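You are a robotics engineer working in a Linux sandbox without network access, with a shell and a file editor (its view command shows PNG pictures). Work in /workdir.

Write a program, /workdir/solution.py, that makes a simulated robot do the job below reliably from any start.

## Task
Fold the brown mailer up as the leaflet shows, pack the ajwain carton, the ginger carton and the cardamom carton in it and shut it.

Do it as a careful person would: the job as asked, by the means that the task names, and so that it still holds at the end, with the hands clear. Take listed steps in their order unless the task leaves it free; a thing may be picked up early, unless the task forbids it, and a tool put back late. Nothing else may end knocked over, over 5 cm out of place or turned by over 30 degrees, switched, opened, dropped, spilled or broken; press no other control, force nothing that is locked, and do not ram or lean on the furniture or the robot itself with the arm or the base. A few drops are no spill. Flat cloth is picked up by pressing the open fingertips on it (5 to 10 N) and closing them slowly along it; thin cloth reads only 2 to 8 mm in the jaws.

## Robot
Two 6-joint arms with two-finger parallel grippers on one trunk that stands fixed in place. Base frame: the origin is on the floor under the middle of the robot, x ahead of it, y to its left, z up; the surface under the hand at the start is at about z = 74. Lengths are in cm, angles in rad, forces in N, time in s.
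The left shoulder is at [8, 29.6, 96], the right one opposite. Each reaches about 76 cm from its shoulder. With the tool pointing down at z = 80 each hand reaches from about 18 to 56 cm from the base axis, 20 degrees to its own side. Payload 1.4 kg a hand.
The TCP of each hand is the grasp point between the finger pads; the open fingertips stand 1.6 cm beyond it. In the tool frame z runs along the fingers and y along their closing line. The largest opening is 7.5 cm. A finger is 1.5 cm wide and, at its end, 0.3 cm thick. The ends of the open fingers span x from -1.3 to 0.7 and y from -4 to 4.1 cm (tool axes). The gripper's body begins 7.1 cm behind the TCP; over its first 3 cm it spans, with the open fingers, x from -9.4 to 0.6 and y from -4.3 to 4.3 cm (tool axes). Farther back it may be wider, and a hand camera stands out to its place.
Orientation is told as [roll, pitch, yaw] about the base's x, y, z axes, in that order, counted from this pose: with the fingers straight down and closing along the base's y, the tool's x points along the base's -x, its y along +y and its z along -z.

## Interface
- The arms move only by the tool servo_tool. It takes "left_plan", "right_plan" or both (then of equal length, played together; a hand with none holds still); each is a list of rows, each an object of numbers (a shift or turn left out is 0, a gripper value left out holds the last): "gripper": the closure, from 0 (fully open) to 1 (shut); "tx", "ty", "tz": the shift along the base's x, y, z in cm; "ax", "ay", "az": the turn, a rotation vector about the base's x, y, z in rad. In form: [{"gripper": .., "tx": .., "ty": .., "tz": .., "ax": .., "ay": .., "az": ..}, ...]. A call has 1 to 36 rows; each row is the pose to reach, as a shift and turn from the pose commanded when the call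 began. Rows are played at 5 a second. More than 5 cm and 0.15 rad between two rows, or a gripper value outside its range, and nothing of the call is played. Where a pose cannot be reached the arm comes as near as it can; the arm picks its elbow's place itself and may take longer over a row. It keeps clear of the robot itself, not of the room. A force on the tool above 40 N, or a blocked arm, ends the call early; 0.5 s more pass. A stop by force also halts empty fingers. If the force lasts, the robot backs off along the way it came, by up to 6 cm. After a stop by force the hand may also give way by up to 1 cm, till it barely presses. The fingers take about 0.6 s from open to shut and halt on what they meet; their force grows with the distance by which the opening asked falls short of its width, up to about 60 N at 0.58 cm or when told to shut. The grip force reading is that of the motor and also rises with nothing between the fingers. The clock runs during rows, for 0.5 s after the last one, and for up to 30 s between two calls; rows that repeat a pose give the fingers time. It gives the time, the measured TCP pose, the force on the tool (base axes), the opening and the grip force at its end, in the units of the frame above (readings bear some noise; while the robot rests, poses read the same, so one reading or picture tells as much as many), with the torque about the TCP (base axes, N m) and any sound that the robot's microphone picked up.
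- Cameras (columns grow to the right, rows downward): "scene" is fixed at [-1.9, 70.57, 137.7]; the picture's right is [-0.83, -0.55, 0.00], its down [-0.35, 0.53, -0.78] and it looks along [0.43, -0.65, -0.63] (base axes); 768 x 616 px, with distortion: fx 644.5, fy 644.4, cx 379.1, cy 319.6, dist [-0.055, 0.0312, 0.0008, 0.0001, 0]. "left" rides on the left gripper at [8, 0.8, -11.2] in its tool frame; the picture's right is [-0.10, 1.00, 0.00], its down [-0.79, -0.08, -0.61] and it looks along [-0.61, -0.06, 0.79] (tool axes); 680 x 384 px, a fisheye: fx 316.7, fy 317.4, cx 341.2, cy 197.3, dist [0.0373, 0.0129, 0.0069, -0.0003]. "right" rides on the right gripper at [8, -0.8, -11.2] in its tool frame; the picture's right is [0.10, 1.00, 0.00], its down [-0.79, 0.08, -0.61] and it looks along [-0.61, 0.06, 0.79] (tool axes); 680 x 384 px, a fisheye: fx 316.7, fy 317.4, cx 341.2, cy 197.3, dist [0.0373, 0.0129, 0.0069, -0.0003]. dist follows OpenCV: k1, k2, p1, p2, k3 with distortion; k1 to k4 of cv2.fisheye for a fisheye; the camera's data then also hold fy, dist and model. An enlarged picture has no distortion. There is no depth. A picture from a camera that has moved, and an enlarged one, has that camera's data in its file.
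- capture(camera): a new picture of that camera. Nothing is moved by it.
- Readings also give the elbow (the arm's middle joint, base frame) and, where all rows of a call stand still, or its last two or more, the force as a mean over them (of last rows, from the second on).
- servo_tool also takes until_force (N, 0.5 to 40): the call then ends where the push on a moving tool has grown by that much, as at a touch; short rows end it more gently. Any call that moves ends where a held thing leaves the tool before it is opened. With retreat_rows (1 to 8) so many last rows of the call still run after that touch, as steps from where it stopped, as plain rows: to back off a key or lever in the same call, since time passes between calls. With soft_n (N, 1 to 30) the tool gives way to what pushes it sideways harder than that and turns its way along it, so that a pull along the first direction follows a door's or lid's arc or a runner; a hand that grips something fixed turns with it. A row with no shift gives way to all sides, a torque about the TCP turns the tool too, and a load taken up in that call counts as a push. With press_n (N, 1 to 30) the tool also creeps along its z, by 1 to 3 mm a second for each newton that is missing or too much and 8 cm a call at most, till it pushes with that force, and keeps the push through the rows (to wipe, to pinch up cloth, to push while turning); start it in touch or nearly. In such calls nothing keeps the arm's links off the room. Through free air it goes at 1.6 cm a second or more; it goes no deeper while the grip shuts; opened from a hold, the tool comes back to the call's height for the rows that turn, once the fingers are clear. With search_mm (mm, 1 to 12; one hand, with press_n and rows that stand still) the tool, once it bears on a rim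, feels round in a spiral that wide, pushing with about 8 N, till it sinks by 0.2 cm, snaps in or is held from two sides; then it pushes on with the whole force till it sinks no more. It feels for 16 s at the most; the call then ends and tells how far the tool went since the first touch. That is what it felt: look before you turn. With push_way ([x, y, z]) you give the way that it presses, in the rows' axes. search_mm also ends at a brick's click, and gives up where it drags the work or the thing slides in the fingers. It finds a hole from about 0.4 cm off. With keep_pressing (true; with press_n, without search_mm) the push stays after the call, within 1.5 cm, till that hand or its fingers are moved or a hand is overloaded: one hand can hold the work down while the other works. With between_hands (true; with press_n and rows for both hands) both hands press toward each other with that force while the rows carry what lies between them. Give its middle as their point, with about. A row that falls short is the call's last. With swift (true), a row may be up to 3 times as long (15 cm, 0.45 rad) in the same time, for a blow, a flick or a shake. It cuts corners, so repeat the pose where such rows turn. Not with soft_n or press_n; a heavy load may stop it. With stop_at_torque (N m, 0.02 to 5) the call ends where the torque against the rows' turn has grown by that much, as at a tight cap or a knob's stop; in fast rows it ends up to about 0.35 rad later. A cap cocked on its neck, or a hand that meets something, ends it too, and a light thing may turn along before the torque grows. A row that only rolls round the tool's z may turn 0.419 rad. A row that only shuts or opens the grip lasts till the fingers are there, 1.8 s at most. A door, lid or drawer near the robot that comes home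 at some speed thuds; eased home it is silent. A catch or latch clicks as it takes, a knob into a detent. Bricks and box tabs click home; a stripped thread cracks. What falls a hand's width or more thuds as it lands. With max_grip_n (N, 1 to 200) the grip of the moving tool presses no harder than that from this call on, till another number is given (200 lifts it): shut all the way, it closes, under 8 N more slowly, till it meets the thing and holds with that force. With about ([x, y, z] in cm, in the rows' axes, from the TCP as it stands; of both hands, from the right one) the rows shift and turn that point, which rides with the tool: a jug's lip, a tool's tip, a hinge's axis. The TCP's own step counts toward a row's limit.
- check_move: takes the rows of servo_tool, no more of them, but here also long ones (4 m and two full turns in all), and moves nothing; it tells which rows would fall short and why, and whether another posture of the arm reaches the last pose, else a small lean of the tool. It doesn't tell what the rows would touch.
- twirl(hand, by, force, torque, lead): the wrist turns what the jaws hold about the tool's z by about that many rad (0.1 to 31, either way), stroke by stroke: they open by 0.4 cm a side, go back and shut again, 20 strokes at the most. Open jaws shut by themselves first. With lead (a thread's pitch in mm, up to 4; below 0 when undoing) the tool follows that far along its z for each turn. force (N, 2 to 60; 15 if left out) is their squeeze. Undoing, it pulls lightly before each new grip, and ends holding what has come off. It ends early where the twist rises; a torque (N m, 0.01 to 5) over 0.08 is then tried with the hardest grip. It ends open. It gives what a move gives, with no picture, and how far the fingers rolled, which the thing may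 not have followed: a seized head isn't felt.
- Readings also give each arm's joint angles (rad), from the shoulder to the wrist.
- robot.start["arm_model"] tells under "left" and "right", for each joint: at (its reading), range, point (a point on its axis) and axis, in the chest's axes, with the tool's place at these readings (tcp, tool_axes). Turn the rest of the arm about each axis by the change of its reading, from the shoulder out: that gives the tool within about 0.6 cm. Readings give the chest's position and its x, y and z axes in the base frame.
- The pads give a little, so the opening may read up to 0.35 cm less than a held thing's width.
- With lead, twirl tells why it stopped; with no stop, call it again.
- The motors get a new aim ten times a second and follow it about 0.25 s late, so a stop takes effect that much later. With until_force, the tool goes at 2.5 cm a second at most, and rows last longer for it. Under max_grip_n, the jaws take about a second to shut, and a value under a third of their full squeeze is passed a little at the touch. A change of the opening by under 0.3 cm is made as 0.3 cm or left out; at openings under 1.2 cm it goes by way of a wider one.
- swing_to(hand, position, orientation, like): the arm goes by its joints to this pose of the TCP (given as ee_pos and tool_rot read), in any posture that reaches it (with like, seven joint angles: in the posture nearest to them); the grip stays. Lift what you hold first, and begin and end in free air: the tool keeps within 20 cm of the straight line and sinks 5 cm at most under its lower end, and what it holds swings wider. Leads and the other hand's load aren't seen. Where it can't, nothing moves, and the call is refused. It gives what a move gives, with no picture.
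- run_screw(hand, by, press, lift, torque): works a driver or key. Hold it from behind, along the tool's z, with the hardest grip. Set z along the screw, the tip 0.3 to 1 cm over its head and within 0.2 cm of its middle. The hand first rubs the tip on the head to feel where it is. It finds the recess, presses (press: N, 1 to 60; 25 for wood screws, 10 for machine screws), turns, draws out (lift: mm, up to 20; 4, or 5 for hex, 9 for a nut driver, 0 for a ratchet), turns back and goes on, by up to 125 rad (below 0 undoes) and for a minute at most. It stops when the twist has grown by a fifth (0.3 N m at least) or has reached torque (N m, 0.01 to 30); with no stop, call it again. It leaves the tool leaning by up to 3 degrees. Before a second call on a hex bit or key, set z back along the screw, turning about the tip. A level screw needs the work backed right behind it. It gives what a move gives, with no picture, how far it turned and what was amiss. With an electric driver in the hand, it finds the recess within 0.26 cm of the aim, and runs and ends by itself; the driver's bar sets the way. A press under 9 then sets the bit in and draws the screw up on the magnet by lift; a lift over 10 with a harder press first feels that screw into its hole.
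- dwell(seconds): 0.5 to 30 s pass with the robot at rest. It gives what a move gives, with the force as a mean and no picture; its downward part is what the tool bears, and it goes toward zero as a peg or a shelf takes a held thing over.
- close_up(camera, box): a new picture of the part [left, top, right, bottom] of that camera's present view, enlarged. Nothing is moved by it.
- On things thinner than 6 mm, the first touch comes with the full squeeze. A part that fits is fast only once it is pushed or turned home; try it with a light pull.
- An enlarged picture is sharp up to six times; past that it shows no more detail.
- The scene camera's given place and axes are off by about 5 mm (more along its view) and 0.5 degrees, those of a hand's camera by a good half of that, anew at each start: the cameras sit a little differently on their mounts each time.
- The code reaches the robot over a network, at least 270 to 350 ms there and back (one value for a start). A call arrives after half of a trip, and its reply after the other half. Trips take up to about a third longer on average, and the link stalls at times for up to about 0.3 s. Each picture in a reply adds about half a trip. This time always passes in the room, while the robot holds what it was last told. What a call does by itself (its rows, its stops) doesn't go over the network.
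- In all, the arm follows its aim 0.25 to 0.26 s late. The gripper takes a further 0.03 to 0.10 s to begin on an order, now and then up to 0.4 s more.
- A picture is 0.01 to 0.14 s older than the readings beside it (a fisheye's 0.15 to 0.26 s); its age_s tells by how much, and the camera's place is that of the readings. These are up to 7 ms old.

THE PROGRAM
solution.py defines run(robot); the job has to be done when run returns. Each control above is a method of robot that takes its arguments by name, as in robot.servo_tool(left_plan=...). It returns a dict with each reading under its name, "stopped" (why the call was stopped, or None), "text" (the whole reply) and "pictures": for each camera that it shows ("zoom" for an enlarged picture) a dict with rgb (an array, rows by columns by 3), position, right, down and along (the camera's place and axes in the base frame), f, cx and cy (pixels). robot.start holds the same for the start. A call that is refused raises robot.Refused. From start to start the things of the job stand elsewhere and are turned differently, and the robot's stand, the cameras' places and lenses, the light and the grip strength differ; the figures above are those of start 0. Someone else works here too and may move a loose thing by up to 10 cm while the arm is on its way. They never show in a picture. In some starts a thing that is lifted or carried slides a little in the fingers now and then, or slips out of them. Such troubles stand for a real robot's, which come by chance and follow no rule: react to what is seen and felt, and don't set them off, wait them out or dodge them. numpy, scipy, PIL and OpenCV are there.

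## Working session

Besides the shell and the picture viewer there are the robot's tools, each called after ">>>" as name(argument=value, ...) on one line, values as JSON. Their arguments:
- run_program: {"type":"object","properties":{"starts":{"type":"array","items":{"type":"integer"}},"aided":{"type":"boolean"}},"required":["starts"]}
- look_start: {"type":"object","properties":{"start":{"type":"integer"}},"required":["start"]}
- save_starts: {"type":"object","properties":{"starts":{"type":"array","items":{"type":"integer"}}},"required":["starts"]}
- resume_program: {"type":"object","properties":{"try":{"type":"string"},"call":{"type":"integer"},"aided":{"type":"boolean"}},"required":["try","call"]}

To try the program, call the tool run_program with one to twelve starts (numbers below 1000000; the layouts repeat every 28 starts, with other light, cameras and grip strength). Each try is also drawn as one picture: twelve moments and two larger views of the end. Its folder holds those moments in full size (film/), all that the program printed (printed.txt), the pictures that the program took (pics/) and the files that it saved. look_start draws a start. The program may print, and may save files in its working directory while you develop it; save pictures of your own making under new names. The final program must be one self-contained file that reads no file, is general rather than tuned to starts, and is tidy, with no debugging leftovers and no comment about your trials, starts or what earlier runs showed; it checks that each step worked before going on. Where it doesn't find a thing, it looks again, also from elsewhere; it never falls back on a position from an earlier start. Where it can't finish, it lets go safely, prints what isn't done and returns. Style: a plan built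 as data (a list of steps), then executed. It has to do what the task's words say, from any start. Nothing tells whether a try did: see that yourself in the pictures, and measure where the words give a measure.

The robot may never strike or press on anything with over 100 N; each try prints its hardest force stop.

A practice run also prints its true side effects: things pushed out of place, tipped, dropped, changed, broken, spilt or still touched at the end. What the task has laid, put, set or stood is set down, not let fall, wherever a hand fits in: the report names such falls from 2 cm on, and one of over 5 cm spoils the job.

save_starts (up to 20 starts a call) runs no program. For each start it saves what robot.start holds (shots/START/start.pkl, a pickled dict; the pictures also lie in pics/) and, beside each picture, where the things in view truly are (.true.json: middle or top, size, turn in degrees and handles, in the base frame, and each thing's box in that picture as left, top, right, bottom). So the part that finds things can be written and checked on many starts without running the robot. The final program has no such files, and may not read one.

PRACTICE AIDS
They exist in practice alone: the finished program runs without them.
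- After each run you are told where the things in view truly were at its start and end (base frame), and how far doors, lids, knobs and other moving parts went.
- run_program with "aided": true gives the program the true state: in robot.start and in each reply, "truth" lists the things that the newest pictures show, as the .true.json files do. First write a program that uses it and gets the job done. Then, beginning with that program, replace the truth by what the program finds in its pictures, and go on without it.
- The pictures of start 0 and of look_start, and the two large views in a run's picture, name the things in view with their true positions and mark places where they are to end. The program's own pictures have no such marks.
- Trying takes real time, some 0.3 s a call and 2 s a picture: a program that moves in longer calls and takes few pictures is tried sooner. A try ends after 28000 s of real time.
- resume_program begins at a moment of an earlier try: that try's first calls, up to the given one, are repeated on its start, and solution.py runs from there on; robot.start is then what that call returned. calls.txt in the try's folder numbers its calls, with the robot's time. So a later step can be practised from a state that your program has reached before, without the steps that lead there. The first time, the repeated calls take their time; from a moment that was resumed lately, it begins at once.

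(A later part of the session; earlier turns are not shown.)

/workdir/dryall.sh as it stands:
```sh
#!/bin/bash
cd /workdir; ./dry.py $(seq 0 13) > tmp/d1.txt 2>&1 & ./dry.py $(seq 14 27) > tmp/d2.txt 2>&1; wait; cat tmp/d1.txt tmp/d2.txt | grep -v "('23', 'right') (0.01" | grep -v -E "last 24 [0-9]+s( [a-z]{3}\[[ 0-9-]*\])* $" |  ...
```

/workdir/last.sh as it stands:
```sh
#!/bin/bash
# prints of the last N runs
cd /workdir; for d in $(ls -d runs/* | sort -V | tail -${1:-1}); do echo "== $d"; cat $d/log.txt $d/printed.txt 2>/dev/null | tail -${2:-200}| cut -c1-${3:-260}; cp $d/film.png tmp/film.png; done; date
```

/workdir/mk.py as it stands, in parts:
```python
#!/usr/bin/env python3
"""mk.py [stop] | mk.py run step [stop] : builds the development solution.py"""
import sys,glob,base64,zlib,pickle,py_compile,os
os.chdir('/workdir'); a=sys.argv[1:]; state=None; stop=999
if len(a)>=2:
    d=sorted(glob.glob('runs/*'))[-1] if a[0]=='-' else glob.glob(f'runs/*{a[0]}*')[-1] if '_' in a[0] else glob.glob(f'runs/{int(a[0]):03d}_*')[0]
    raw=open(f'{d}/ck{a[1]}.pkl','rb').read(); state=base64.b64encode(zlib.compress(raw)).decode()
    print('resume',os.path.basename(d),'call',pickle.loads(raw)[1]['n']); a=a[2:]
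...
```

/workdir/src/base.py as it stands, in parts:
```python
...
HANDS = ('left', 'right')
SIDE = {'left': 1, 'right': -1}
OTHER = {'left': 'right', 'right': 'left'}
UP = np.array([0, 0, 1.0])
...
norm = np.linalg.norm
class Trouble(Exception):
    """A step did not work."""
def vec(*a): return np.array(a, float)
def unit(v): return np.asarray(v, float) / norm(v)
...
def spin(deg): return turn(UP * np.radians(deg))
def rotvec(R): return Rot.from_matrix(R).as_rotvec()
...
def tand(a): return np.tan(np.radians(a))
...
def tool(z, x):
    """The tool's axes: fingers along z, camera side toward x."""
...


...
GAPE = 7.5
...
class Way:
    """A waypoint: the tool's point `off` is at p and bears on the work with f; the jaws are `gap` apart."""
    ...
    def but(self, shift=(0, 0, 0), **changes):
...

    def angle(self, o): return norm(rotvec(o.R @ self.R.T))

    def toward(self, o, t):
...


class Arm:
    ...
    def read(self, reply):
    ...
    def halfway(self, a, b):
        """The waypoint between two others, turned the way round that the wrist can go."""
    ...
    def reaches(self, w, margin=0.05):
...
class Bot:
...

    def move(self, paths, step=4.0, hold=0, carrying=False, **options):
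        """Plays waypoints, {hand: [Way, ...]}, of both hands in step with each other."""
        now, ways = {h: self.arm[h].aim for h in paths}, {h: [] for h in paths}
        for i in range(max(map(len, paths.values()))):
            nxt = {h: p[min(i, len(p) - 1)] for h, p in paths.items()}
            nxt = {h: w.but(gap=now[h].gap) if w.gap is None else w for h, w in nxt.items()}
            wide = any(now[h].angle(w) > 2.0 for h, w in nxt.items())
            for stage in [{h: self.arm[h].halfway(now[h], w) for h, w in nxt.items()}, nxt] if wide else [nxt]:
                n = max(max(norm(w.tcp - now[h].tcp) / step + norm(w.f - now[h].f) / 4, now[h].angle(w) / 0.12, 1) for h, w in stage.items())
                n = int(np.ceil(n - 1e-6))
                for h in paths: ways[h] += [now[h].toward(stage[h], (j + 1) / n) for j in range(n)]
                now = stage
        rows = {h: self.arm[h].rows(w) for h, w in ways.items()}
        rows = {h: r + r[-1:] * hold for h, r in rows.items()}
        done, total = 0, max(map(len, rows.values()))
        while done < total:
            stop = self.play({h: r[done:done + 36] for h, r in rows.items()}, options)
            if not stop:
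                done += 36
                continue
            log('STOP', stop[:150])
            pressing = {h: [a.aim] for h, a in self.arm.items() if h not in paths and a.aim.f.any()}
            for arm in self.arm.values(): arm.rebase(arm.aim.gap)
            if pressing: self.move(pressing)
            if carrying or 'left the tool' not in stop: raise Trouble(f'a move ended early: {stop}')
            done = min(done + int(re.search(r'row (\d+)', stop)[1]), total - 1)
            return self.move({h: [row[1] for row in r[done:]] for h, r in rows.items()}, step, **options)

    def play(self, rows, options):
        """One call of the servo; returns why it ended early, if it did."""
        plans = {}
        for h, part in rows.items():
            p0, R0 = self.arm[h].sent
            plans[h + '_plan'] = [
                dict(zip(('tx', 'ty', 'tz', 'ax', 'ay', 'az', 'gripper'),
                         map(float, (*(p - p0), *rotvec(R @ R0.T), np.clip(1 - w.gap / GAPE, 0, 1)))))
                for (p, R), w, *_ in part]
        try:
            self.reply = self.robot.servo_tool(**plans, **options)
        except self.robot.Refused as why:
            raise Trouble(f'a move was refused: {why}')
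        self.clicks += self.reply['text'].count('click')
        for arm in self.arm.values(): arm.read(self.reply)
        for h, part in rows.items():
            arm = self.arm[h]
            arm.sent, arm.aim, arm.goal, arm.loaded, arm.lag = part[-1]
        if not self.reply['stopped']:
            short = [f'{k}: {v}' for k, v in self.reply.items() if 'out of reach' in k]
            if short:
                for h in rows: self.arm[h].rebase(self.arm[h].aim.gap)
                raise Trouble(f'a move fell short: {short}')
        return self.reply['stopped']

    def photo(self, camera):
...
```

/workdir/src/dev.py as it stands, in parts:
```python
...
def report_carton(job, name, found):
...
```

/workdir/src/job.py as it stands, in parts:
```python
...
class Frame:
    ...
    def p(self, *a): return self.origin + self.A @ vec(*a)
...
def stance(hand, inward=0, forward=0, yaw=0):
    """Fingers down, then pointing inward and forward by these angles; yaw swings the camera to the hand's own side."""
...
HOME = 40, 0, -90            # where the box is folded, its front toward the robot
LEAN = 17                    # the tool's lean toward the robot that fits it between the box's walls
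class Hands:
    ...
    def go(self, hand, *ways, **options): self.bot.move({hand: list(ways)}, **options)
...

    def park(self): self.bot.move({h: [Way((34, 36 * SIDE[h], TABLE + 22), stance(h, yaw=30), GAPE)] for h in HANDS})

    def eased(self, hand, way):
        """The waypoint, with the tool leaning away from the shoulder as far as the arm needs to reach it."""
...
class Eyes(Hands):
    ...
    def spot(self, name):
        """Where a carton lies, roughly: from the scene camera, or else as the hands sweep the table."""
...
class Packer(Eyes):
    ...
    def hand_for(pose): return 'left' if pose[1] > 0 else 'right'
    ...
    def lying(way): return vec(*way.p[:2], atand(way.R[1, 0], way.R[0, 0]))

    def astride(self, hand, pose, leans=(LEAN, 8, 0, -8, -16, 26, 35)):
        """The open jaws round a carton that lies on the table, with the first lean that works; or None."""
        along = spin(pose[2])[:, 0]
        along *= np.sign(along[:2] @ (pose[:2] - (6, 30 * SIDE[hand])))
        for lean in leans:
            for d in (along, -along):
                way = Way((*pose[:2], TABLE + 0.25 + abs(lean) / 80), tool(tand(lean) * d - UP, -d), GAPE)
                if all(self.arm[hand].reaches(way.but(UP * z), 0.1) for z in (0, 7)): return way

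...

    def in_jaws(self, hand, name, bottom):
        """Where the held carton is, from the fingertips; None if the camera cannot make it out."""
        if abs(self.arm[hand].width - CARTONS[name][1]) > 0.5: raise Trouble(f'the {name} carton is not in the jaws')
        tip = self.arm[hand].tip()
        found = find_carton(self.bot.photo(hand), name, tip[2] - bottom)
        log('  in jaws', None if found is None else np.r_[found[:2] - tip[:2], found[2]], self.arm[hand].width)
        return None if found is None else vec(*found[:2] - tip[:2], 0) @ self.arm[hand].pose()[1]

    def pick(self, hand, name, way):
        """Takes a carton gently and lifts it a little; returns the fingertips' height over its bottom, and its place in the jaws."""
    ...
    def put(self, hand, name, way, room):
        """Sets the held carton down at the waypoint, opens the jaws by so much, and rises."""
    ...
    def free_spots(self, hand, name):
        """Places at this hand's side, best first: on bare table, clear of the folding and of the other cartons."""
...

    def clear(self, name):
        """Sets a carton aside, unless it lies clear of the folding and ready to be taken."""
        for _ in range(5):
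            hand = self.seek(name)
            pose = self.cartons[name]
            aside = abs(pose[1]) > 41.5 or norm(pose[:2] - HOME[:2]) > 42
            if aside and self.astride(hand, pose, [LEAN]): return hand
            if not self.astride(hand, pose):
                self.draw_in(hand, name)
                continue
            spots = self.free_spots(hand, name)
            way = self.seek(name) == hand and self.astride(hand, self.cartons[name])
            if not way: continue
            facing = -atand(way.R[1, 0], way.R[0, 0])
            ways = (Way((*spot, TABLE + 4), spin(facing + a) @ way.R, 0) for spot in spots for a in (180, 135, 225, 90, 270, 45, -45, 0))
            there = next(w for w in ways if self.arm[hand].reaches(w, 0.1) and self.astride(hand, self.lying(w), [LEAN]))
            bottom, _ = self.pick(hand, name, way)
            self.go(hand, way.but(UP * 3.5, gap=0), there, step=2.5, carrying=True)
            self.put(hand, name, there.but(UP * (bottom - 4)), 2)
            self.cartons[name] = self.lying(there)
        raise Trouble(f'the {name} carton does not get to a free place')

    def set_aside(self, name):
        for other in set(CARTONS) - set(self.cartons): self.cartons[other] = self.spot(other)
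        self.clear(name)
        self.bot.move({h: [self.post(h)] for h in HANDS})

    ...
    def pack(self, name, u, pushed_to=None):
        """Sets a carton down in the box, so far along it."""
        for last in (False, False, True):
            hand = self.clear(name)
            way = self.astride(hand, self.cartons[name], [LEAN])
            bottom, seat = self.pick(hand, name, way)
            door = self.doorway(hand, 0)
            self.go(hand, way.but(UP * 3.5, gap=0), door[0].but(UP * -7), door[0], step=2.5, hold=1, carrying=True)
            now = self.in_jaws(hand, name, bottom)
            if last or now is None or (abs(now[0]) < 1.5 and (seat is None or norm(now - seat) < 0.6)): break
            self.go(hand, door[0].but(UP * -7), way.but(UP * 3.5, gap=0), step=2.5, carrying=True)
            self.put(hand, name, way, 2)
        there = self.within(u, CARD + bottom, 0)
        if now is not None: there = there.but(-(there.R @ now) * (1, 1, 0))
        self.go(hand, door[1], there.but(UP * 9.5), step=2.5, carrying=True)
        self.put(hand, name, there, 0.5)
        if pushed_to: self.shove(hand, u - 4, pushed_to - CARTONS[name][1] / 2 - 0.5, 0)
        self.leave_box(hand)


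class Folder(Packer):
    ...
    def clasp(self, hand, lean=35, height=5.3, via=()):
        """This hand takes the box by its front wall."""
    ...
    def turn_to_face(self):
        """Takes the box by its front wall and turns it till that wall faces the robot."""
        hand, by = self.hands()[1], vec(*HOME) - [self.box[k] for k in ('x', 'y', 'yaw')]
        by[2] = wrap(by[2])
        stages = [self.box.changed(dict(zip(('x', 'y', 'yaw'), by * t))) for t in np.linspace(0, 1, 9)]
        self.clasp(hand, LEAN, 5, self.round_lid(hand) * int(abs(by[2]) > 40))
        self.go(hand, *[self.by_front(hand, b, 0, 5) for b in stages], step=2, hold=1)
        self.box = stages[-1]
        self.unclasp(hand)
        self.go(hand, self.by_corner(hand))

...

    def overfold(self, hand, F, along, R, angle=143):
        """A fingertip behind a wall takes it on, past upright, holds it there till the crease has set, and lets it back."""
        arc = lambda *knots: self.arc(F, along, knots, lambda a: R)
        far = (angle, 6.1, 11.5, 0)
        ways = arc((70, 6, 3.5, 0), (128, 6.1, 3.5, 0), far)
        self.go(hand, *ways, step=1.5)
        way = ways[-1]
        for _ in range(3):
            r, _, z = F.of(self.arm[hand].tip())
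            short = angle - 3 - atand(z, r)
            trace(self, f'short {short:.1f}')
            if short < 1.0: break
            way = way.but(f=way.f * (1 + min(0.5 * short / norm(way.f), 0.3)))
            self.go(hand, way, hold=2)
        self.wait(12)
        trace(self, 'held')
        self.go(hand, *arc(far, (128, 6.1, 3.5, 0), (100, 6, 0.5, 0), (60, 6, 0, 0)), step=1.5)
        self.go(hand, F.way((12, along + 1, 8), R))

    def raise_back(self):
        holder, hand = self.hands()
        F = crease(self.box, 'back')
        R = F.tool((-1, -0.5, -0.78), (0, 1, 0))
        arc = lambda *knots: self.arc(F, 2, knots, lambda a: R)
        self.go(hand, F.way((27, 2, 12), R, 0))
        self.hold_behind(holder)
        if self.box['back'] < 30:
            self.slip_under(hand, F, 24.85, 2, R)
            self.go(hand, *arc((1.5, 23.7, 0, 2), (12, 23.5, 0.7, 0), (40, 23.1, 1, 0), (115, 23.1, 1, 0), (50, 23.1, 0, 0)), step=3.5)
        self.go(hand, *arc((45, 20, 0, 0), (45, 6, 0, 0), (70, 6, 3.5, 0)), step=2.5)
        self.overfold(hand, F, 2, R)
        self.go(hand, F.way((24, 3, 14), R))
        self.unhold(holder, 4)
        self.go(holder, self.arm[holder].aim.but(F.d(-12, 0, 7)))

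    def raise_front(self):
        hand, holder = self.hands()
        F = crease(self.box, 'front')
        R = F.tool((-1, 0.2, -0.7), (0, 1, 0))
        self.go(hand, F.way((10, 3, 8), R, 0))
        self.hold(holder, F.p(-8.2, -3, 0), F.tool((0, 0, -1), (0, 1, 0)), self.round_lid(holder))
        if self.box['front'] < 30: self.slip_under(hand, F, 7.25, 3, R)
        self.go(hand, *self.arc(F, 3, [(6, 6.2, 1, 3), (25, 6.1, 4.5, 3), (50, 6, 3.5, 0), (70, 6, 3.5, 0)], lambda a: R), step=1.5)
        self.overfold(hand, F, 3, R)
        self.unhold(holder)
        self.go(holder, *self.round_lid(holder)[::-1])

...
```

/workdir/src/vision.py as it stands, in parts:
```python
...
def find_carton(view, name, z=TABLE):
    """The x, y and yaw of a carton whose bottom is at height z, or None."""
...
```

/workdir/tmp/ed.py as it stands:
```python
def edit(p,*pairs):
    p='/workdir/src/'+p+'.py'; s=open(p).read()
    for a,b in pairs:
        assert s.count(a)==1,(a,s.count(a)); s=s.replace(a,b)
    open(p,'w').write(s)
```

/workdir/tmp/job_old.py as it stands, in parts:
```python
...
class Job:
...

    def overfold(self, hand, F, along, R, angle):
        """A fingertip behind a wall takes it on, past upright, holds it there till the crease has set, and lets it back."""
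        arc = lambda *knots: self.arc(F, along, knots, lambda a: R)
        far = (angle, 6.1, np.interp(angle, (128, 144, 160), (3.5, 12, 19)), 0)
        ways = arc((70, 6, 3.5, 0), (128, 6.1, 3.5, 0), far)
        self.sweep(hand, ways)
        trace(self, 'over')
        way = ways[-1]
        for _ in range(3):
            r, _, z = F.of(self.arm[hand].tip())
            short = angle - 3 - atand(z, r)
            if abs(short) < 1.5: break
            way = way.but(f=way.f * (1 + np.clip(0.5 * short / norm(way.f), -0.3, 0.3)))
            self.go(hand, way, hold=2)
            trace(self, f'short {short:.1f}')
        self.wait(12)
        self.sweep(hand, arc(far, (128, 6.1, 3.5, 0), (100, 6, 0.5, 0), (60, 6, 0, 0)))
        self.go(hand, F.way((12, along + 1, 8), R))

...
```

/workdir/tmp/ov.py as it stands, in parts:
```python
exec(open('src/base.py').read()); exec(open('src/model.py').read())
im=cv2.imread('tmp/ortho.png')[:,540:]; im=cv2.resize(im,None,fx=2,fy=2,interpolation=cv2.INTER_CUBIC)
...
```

```bash
cd /workdir && ./last.sh 1 20 1200
```

```text
== runs/087_start0
{'stopped': None, 'text': 'every row is in reach', 'every row is in reach': ''}
{'stopped': None, 'text': "left hand would fall short: row 2, 3 (row 2: the arm would meet the robot's body; short by 6.5 cm and 0.0 rad; another posture of the arm reaches the last pose)", 'left hand would fall short': "row 2, 3 (row 2: the arm would meet the robot's body; short by 6.5 cm and 0.0 rad; another posture of the arm reaches the last pose)"}
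{'stopped': None, 'text': 'left hand would fall short: row 1 (row 1: joint 4 at its end (1 is at the shoulder); short by 42.8 cm and 0.0 rad; no clear posture reaches the last pose from here)', 'left hand would fall short': 'row 1 (row 1: joint 4 at its end (1 is at the shoulder); short by 42.8 cm and 0.0 rad; no clear posture reaches the last pose from here)'}
{'stopped': None, 'text': 'left hand would fall short: row 1 (row 1: joint 6 at its end (1 is at the shoulder); short by 0.2 cm and 0.89 rad; no clear posture reaches the last pose from here)', 'left hand would fall short': 'row 1 (row 1: joint 6 at its end (1 is at the shoulder); short by 0.2 cm and 0.89 rad; no clear posture reaches the last pose from here)'}
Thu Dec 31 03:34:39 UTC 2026
```

```bash
cd /workdir && python3 - <<'E'
import sys; sys.path.insert(0,'tmp')
from ed import edit
s=open('src/base.py').read()
a=s.index('    def move(self, paths'); b=s.index('        done, total = 0, max')
s=s[:a]+'''    def rows(self, paths, step):
        """Cuts waypoints, {hand: [Way, ...]}, into rows that keep both hands in step with each other."""
        now, ways = {h: self.arm[h].aim for h in paths}, {h: [] for h in paths}
        for i in range(max(map(len, paths.values()))):
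            nxt = {h: p[min(i, len(p) - 1)] for h, p in paths.items()}
            nxt = {h: w.but(gap=now[h].gap) if w.gap is None else w for h, w in nxt.items()}
            wide = any(now[h].angle(w) > 2.0 for h, w in nxt.items())
            for stage in [{h: self.arm[h].halfway(now[h], w) for h, w in nxt.items()}, nxt] if wide else [nxt]:
                n = max(max(norm(w.tcp - now[h].tcp) / step + norm(w.f - now[h].f) / 4, now[h].angle(w) / 0.12, 1) for h, w in stage.items())
                n = int(np.ceil(n - 1e-6))
                for h in paths: ways[h] += [now[h].toward(stage[h], (j + 1) / n) for j in range(n)]
                now = stage
        return {h: self.arm[h].rows(w) for h, w in ways.items()}

    def plans(self, rows):
        plans = {}
        for h, part in rows.items():
            p0, R0 = self.arm[h].sent
            plans[h + '_plan'] = [
                dict(zip(('tx', 'ty', 'tz', 'ax', 'ay', 'az', 'gripper'),
                         map(float, (*(p - p0), *rotvec(R @ R0.T), np.clip(1 - w.gap / GAPE, 0, 1)))))
                for (p, R), w, *_ in part]
        return plans

    def allows(self, hand, *ways):
        """Whether the robot would take the hand through these waypoints, clear of its own body."""
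        try:
            rows = self.rows({hand: ways}, 4.0)[hand]
            return 'fall short' not in self.robot.check_move(**self.plans({hand: rows[::-1 - len(rows) // 36][::-1]}))['text']
        except (Trouble, self.robot.Refused):
            return False

    def move(self, paths, step=4.0, hold=0, carrying=False, **options):
        rows = {h: r + r[-1:] * hold for h, r in self.rows(paths, step).items()}
'''+s[b:]
a=s.index('        plans = {}\n',s.index('def play')); b=s.index('        try:\n            self.reply = self.robot.servo_tool')
s=s[:a]+s[b:].replace('servo_tool(**plans,','servo_tool(**self.plans(rows),')
open('src/base.py','w').write(s)
s=open('src/job.py').read()
a=s.index('    def astride(self'); b=s.index('    def in_jaws')
s=s[:a]+'''    def grips(self, hand, pose, leans=(LEAN, 8, 0, -8, -16, 26, 35)):
        """The ways in which the open jaws can stand round a carton that lies on the table."""
        along = spin(pose[2])[:, 0]
        along *= np.sign(along[:2] @ (pose[:2] - (6, 30 * SIDE[hand])))
        for lean in leans:
            for d in (along, -along):
                way = Way((*pose[:2], TABLE + 0.25 + abs(lean) / 80), tool(tand(lean) * d - UP, -d), GAPE)
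                if all(self.arm[hand].reaches(way.but(UP * z), 0.1) for z in (0, 7)): yield way

    def astride(self, hand, name, *leans):
        """The first of these that the robot can get to, with a little room to spare; or None."""
        for way in self.grips(hand, self.cartons[name], *leans):
            if self.bot.allows(hand, way.but(UP * 3.5), way.but((-0.7, 0, -0.3)), way.but((-0.7, 0, 3.5))): return way

    def seek(self, name):
        """Finds a carton from close by, from several sides if need be; returns the hand that saw it."""
        for again in (False, True):
            if again or name not in self.cartons: self.cartons[name] = self.spot(name)
            pose = self.cartons[name]
            hand = self.hand_for(pose)
            turns = [grip.R for grip in self.grips(hand, pose, [LEAN])][:1] + [stance(hand, yaw=yaw) for yaw in (70, 0, 110, -60)]
            for R in turns:
                ways = (Way(vec(*pose[:2], TABLE + z) + unit(R[:, 0] * (1, 1, 0)) * back, R, GAPE) for back, z in ((7, 7), (2, 9), (15, 10), (24, 12)))
                paths = ((self.eased(hand, way.but(UP * 4)), way) for way in ways if self.arm[hand].reaches(way))
                path = next((path for path in paths if self.bot.allows(hand, *path, path[1].but((-1, 0, 0)))), None)
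                if not path: continue
                self.go(hand, *path, hold=1)
                found = find_carton(self.bot.photo(hand), name)
                report_carton(self, name, found)
                if found is not None:
                    self.cartons[name] = found
                    return hand if norm(found[:2] - pose[:2]) < 4 else self.seek(name)
        raise Trouble(f'the {name} carton is not to be made out')

    def draw_in(self, hand, name):
        """A fingertip on top of a carton that the jaws cannot get at draws it to where they can."""
        pose, arm = self.cartons[name], self.arm[hand]
        top = vec(*pose[:2], TABLE + CARTONS[name][2] + 0.2)
        pull = unit(vec(42, np.clip(abs(pose[1]), 30, 44) * SIDE[hand], top[2]) - top)
        above = (self.eased(hand, Way(top + UP * 6, stance(hand, 0, *angles), 0)) for angles in ((0, 0), (-10, 85), (-25, 85), (-25, -70)))
        way = next((w.but(p=top) for w in above if self.bot.allows(hand, w, w.but(p=top - (0.5, 0, 1.5)), w.but(p=top + 7 * pull))), None)
        if not way: raise Trouble(f'the {name} carton is out of reach')
        self.go(hand, way.but(UP * 6), way.but(UP * 1.5))
        self.go(hand, way, way.but(f=-6 * UP), way.but(f=2.5 * pull - 6 * UP), way.but(7 * pull, f=2.5 * pull - 6 * UP), step=1.2, hold=1)
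        self.go(hand, way.but(7 * pull), way.but(7 * pull + 6 * UP))
        pose[:2] += 7 * pull[:2]

'''+s[b:]
a=s.index('    def clear(self'); b=s.index('    def set_aside')
s=s[:a]+'''    def clear(self, name):
        """Sets a carton aside, unless it lies clear of the folding and ready to be taken; returns the hand and the grip for it."""
        for _ in range(6):
            hand = self.seek(name)
            pose = self.cartons[name]
            way = (abs(pose[1]) > 41.5 or norm(pose[:2] - HOME[:2]) > 42) and self.astride(hand, name, [LEAN])
            if way: return hand, way
            if not self.astride(hand, name):
                self.draw_in(hand, name)
                continue
            spots = self.free_spots(hand, name)
            way = self.seek(name) == hand and self.astride(hand, name)
            if not way: continue
            up = way.but(UP * 3.5, gap=0)
            out = self.eased(hand, up.but((np.clip(33 - up.p[0], 0, 12), 0, 0)))
            ends = (Way((*spot, TABLE + 4), spin(a - self.lying(way)[2]) @ way.R, 0) for spot in spots for a in (180, 135, 225, 90, 270, 45, -45, 0))
            there = next((w for w in ends if self.arm[hand].reaches(w, 0.1) and any(self.grips(hand, self.lying(w), [LEAN]))
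                          and self.bot.allows(hand, up, out, w, w.but(UP * -4))), None)
            if not there: break
            bottom, _ = self.pick(hand, name, way)
            self.go(hand, up, out, there, step=2.5, carrying=True)
            self.put(hand, name, there.but(UP * (bottom - 4)), 2)
            self.cartons[name] = self.lying(there)
        raise Trouble(f'the {name} carton does not get to a free place')

'''+s[b:]
open('src/job.py','w').write(s)
edit('job',('''            hand = self.clear(name)
            way = self.astride(hand, self.cartons[name], [LEAN])
''','''            hand, way = self.clear(name)
'''),
("    def park(self): self.bot.move({h: [Way((34, 36 * SIDE[h], TABLE + 22), stance(h, yaw=30), GAPE)] for h in HANDS})",
 "    def park(self, hands=HANDS): self.bot.move({h: [Way((34, 36 * SIDE[h], TABLE + 22), stance(h, yaw=30), GAPE)] for h in hands})"),
("        self.clasp(hand, LEAN, 5, self.round_lid","        self.park([OTHER[hand]])\n        self.clasp(hand, LEAN, 5, self.round_lid"),
("def overfold(self, hand, F, along, R, angle=143):","def overfold(self, hand, F, along, R, angle):"),
("self.overfold(hand, F, 2, R)","self.overfold(hand, F, 2, R, 151)"),
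("self.overfold(hand, F, 3, R)","self.overfold(hand, F, 3, R, 145)"))
E
./mk.py && ./dryall.sh
```

```text
    ('1', 'left', 'stand') (-0.5, array([24., 35., 80.])) 
    ('3', 'right', 'stand') (-1.1, array([ 24., -46.,  79.])) 
    ('4', 'left', 'stand') (-1.2, array([24.,  3., 74.])) 
7 last 24 872s draw ajwain ajw[48 46] gin[36 46] draw cardamom car[ 38 -46] 
20 last 24 853s gin[54 46] draw cardamom car[ 54 -43] 
    ('8', 'right', 'stand') (-0.7, array([ 32., -19.,  75.])) 
21 last 24 831s ajw[38 46] gin[50 46] draw cardamom 
    ('1', 'left', 'stand') (-0.6, array([22., 17., 79.])) 
    ('2', 'left', 'stand') (-1.0, array([25., 36., 79.])) 
    ('7', 'right') (0.02, 4, array([ 49., -24.,  88.])) 
    ('8', 'left', 'stand') (-0.8, array([32., 19., 75.])) 
```

>>> run_program(starts=[21,24,5], aided=true)

```text
start 21: the program ran to its end; ended at 753 s after 350 calls; force stops 2, the hardest at 40 N; side effects: none; picture: runs/088_start21/film.png
truly, at the start (base frame, cm): brown mailer middle [44.2, -9.6, 74.1], turned -24.0 degrees; ajwain carton middle [23.2, 13.3, 74.8], turned 24.0 degrees; brown mailer inside top [44.4, -9.2, 74.3], turned -24.0 degrees; ginger carton middle [25.4, 33.5, 74.8], turned -61.0 degrees; cardamom carton middle [22.4, -41.4, 74.8], turned -121.0 degrees; brown mailer front wall middle [40.4, -18.0, 74.1], turned to 0.0 degrees (shut 90.0, open 0.0); brown mailer left inner wall middle [24.7, -0.8, 74.1], turned to 0.0 degrees (shut 90.0, open 0.0); brown mailer left wall top middle [28.2, -2.4, 74.1], turned to 0.0 degrees (shut 90.0, open 0.0); brown mailer left front ear middle [29.5, -13.0, 74.1], turned to -0.0 degrees (shut 90.0, open 0.0); brown mailer left outer wall middle [31.9, -4.1, 74.1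], turned to -0.0 degrees (shut 90.0, open 0.0); brown mailer left back ear middle [37.0, 3.7, 74.1], turned to 0.0 degrees (shut 90.0, open 0.0); brown mailer left lid wing middle [41.3, 11.9, 74.1], turned to 0.0 degrees (shut 90.0, open 0.0); brown mailer right front ear middle [51.4, -22.8, 74.1], turned to -0.0 degrees (shut 90.0, open 0.0); brown mailer back wall middle [48.0, -1.1, 74.1], turned to -0.0 degrees (shut 90.0, open 0.0); brown mailer right outer wall middle [56.5, -15.1, 74.1], turned to -0.0 degrees (shut 90.0, open 0.0); brown mailer right wall top middle [60.2, -16.7, 74.1], turned to 0.0 degrees (shut 90.0, open 0.0)
truly, at the end (base frame, cm): brown mailer middle [39.0, -0.7, 74.1], turned -90.0 degrees; ajwain carton middle [37.6, 45.9, 74.8], turned 0.0 degrees; brown mailer inside top [39.4, -0.7, 74.3], turned -90.0 degrees; ginger carton middle [49.6, 45.6, 74.8], turned -90.0 degrees; cardamom carton middle [30.1, -41.7, 74.8], turned -121.0 degrees; brown mailer left wall top middle [39.0, 15.7, 77.6], turned to 71.9 degrees (shut 90.0, open 0.0); brown mailer right front ear middle [35.7, -10.2, 77.8], turned to 90.8 degrees (shut 90.0, open 0.0); brown mailer right lid wing middle [46.9, -12.1, 86.7], turned to 0.1 degrees (shut 90.0, open 0.0); brown mailer left lid wing middle [46.9, 10.7, 86.7], turned to 0.1 degrees (shut 90.0, open 0.0); brown mailer left inner wall middle [39.0, 12.4, 76.3], turned to 109.9 degrees (shut 90.0, open 0.0); brown mailer right back ear middle [42.6, -10.4, 78.0], turned to 86.9 degrees (shut 90.0, open 0.0); brown mailer left outer wall middle [39.0, 12.4, 75.7], turned to 25.0 degrees (shut 90.0, open 0.0); brown mailer right outer wall middle [39.0, -14.2, 74.2], turned to 0.2 degrees (shut 90.0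, open 0.0); brown mailer right wall top middle [39.0, -18.2, 74.2], turned to -0.0 degrees (shut 90.0, open 0.0); brown mailer left front ear middle [35.7, 8.8, 77.8], turned to 89.2 degrees (shut 90.0, open 0.0); brown mailer right inner wall middle [39.0, -22.1, 74.2], turned to -0.0 degrees (shut 90.0, open 0.0)
truly, parts that move: brown mailer front wall turns from 90 (shut) to 0 (open) degrees: 0 at the start, 0 to 146.4 on the way, 87.6 at the end; brown mailer left inner wall turns from 90 (shut) to 0 (open) degrees: 0 at the start, 0 to 111.5 on the way, 109.9 at the end; brown mailer left wall top turns from 90 (shut) to 0 (open) degrees: 0 at the start, 0 to 80.9 on the way, 71.9 at the end; brown mailer left front ear turns from 90 (shut) to 0 (open) degrees: -0 at the start, -27.1 to 150.2 on the way, 89.2 at the end; brown mailer left outer wall turns from 90 (shut) to 0 (open) degrees: -0 at the start, -0 to 90.3 on the way, 25 at the end; brown mailer left back ear turns from 90 (shut) to 0 (open) degrees: 0 at the start, -30.7 to 147.5 on the way, 86.6 at the end; brown mailer left lid wing turns from 90 (shut) to 0 (open) degrees: 0 at the start, 0 to 0.1 on the way, 0.1 at the end; brown mailer right front ear turns from 90 (shut) to 0 (open) degrees: -0 at the start, -27.1 to 156 on the way, 90.8 at the end

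start 24: the program ran to its end; ended at 777 s after 340 calls; force stops 1, the hardest at 40 N; side effects: mailer is still touched; mailer left side is still touched; mailer left inner is still touched; picture: runs/088_start24/film.png
truly, at the start (base frame, cm): brown mailer middle [46.0, 8.2, 74.1], turned -48.0 degrees; ajwain carton middle [44.4, 49.8, 74.8], turned 76.0 degrees; brown mailer inside top [46.3, 8.5, 74.3], turned -48.0 degrees; ginger carton middle [54.8, 42.7, 74.8], turned -143.0 degrees; cardamom carton middle [48.0, -16.8, 74.8], turned 147.0 degrees; brown mailer left inner wall middle [31.6, 24.0, 74.1], turned to 0.0 degrees (shut 90.0, open 0.0); brown mailer left wall top middle [34.3, 21.1, 74.1], turned to 0.0 degrees (shut 90.0, open 0.0); brown mailer left outer wall middle [36.9, 18.2, 74.1], turned to -0.0 degrees (shut 90.0, open 0.0); brown mailer front wall middle [39.2, 2.0, 74.1], turned to 0.0 degrees (shut 90.0, open 0.0); brown mailer left front ear middle [31.2, 10.9, 74.1], turned to -0.0 degrees (shut 90.0, open 0.0); brown mailer left back ear middle [44.7, 23.3, 74.1], turned to 0.0 degrees (shut 90.0, open 0.0); brown mailer right front ear middle [47.3, -6.9, 74.1], turned to -0.0 degrees (shut 90.0, open 0.0); brown mailer left lid wing middle [51.9, 29.0, 74.1], turned to 0.0 degrees (shut 90.0, open 0.0); brown mailer back wall middle [52.9, 14.5, 74.1], turned to -0.0 degrees (shut 90.0, open 0.0); brown mailer right outer wall middle [55.1, -1.8, 74.1], turned to -0.0 degrees (shut 90.0, open 0.0); brown mailer lid middle [59.7, 20.6, 74.1], turned to -0.0 degrees (shut 90.0, open 0.0)
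truly, at the end (base frame, cm): brown mailer middle [40.9, -0.1, 74.1], turned -94.0 degrees; ajwain carton middle [44.4, 49.8, 74.8], turned 76.0 degrees; brown mailer inside top [41.3, -0.2, 74.3], turned -94.0 degrees; ginger carton middle [54.8, 42.7, 74.8], turned -143.0 degrees; brown mailer left inner wall middle [41.5, 9.0, 78.1], turned to 111.5 degrees (shut 90.0, open 0.0); brown mailer left outer wall middle [41.5, 9.7, 77.8], turned to 90.0 degrees (shut 90.0, open 0.0); brown mailer left wall top middle [41.5, 9.3, 81.6], turned to 68.6 degrees (shut 90.0, open 0.0); brown mailer left front ear middle [38.1, 9.6, 77.8], turned to 89.6 degrees (shut 90.0, open 0.0); brown mailer right front ear middle [36.9, -9.4, 77.8], turned to 90.0 degrees (shut 90.0, open 0.0); brown mailer front wall middle [35.0, 0.2, 77.8], turned to 86.0 degrees (shut 90.0, open 0.0); brown mailer left back ear middle [49.9, 9.7, 77.4], turned to -68.7 degrees (shut 90.0, open 0.0); brown mailer right outer wall middle [40.0, -13.6, 74.2], turned to 0.2 degrees (shut 90.0, open 0.0); brown mailer back wall middle [46.9, -0.5, 77.8], turned to 84.3 degrees (shut 90.0, open 0.0); brown mailer left lid wing middle [49.7, 10.7, 86.6], turned to -0.2 degrees (shut 90.0, open 0.0); brown mailer right back ear middle [47.4, -12.2, 77.5], turned to -32.3 degrees (shut 90.0, open 0.0); brown mailer right wall top middle [39.7, -17.6, 74.2], turned to 0.0 degrees (shut 90.0, open 0.0)
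truly, parts that move: brown mailer left inner wall turns from 90 (shut) to 0 (open) degrees: 0 at the start, 0 to 112.1 on the way, 111.5 at the end; brown mailer left wall top turns from 90 (shut) to 0 (open) degrees: 0 at the start, 0 to 99 on the way, 68.6 at the end; brown mailer left outer wall turns from 90 (shut) to 0 (open) degrees: -0 at the start, -0 to 90.3 on the way, 90 at the end; brown mailer front wall turns from 90 (shut) to 0 (open) degrees: 0 at the start, 0 to 145.4 on the way, 86 at the end; brown mailer left front ear turns from 90 (shut) to 0 (open) degrees: -0 at the start, -24.1 to 151.6 on the way, 89.6 at the end; brown mailer left back ear turns from 90 (shut) to 0 (open) degrees: 0 at the start, -131.7 to 0.1 on the way, -68.7 at the end; brown mailer right front ear turns from 90 (shut) to 0 (open) degrees: -0 at the start, -24.1 to 154.8 on the way, 90 at the end; brown mailer left lid wing turns from 90 (shut) to 0 (open) degrees: 0 at the start, -0.2 to 0.1 on the way, -0.2 at the end

start 5: the program ran to its end; ended at 883 s after 406 calls; force stops 0; side effects: none; picture: runs/088_start5/film.png
truly, at the start (base frame, cm): brown mailer middle [40.6, 1.7, 74.1], turned -111.0 degrees; ajwain carton middle [35.4, 27.9, 74.8], turned 58.0 degrees; brown mailer inside top [41.0, 1.6, 74.3], turned -111.0 degrees; ginger carton middle [48.4, 36.1, 74.8], turned 94.0 degrees; cardamom carton middle [43.6, -29.1, 74.8], turned -123.0 degrees; brown mailer left front ear middle [36.5, 16.2, 74.1], turned to -0.0 degrees (shut 90.0, open 0.0); brown mailer left wall top middle [47.0, 18.0, 74.1], turned to 0.0 degrees (shut 90.0, open 0.0); brown mailer left outer wall middle [45.5, 14.3, 74.1], turned to -0.0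 degrees (shut 90.0, open 0.0); brown mailer left inner wall middle [48.4, 21.6, 74.1], turned to 0.0 degrees (shut 90.0, open 0.0); brown mailer front wall middle [32.0, 5.1, 74.1], turned to -0.0 degrees (shut 90.0, open 0.0); brown mailer left back ear middle [53.5, 9.6, 74.1], turned to 0.0 degrees (shut 90.0, open 0.0); brown mailer right inner wall middle [32.8, -18.2, 74.1], turned to 0.0 degrees (shut 90.0, open 0.0); brown mailer right front ear middle [27.7, -6.2, 74.1], turned to -0.0 degrees (shut 90.0, open 0.0); brown mailer back wall middle [49.3, -1.7, 74.1], turned to -0.0 degrees (shut 90.0, open 0.0); brown mailer right wall top middle [34.3, -14.6, 74.1], turned to 0.0 degrees (shut 90.0, open 0.0); brown mailer right outer wall middle [35.7, -10.9, 74.1], turned to -0.0 degrees (shut 90.0, open 0.0)
truly, at the end (base frame, cm): brown mailer middle [41.2, -0.8, 74.1], turned -93.0 degrees; ajwain carton middle [38.7, 45.6, 74.8], turned 0.0 degrees; brown mailer inside top [41.6, -0.9, 74.3], turned -93.0 degrees; ginger carton middle [50.7, 45.4, 74.8], turned 0.0 degrees; cardamom carton middle [38.9, -45.8, 74.8], turned 180.0 degrees; brown mailer right front ear middle [37.4, -10.1, 77.8], turned to 90.8 degrees (shut 90.0, open 0.0); brown mailer right lid wing middle [48.8, -12.7, 86.5], turned to -1.3 degrees (shut 90.0, open 0.0); brown mailer left wall top middle [41.7, 8.7, 81.6], turned to 69.4 degrees (shut 90.0, open 0.0); brown mailer left lid wing middle [50.1, 10.1, 86.5], turned to -1.3 degrees (shut 90.0, open 0.0); brown mailer left front ear middle [38.4, 8.8, 77.8], turned to 89.5 degrees (shut 90.0, open 0.0); brown mailer right outer wall middle [40.5, -14.3, 74.2], turned to 0.3 degrees (shut 90.0, open 0.0); brown mailer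 right wall top middle [40.3, -18.3, 74.2], turned to -0.0 degrees (shut 90.0, open 0.0); brown mailer left outer wall middle [41.8, 9.0, 77.8], turned to 89.9 degrees (shut 90.0, open 0.0); brown mailer left inner wall middle [41.7, 8.3, 78.1], turned to 109.2 degrees (shut 90.0, open 0.0); brown mailer right inner wall middle [40.0, -22.2, 74.2], turned to -0.0 degrees (shut 90.0, open 0.0); brown mailer right back ear middle [48.0, -12.7, 77.5], turned to -36.4 degrees (shut 90.0, open 0.0)
truly, parts that move: brown mailer left front ear turns from 90 (shut) to 0 (open) degrees: -0 at the start, -27 to 154.3 on the way, 89.5 at the end; brown mailer left wall top turns from 90 (shut) to 0 (open) degrees: 0 at the start, 0 to 99.7 on the way, 69.4 at the end; brown mailer left outer wall turns from 90 (shut) to 0 (open) degrees: -0 at the start, -0 to 90.4 on the way, 89.9 at the end; brown mailer left inner wall turns from 90 (shut) to 0 (open) degrees: 0 at the start, 0 to 111.9 on the way, 109.2 at the end; brown mailer front wall turns from 90 (shut) to 0 (open) degrees: -0 at the start, -0 to 146.3 on the way, 86.4 at the end; brown mailer left back ear turns from 90 (shut) to 0 (open) degrees: 0 at the start, -140 to 0.1 on the way, -73.5 at the end; brown mailer right inner wall turns from 90 (shut) to 0 (open) degrees: 0 at the start, 0 to 0 on the way, -0 at the end; brown mailer right front ear turns from 90 (shut) to 0 (open) degrees: -0 at the start, -27 to 156.1 on the way, 90.8 at the end
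```

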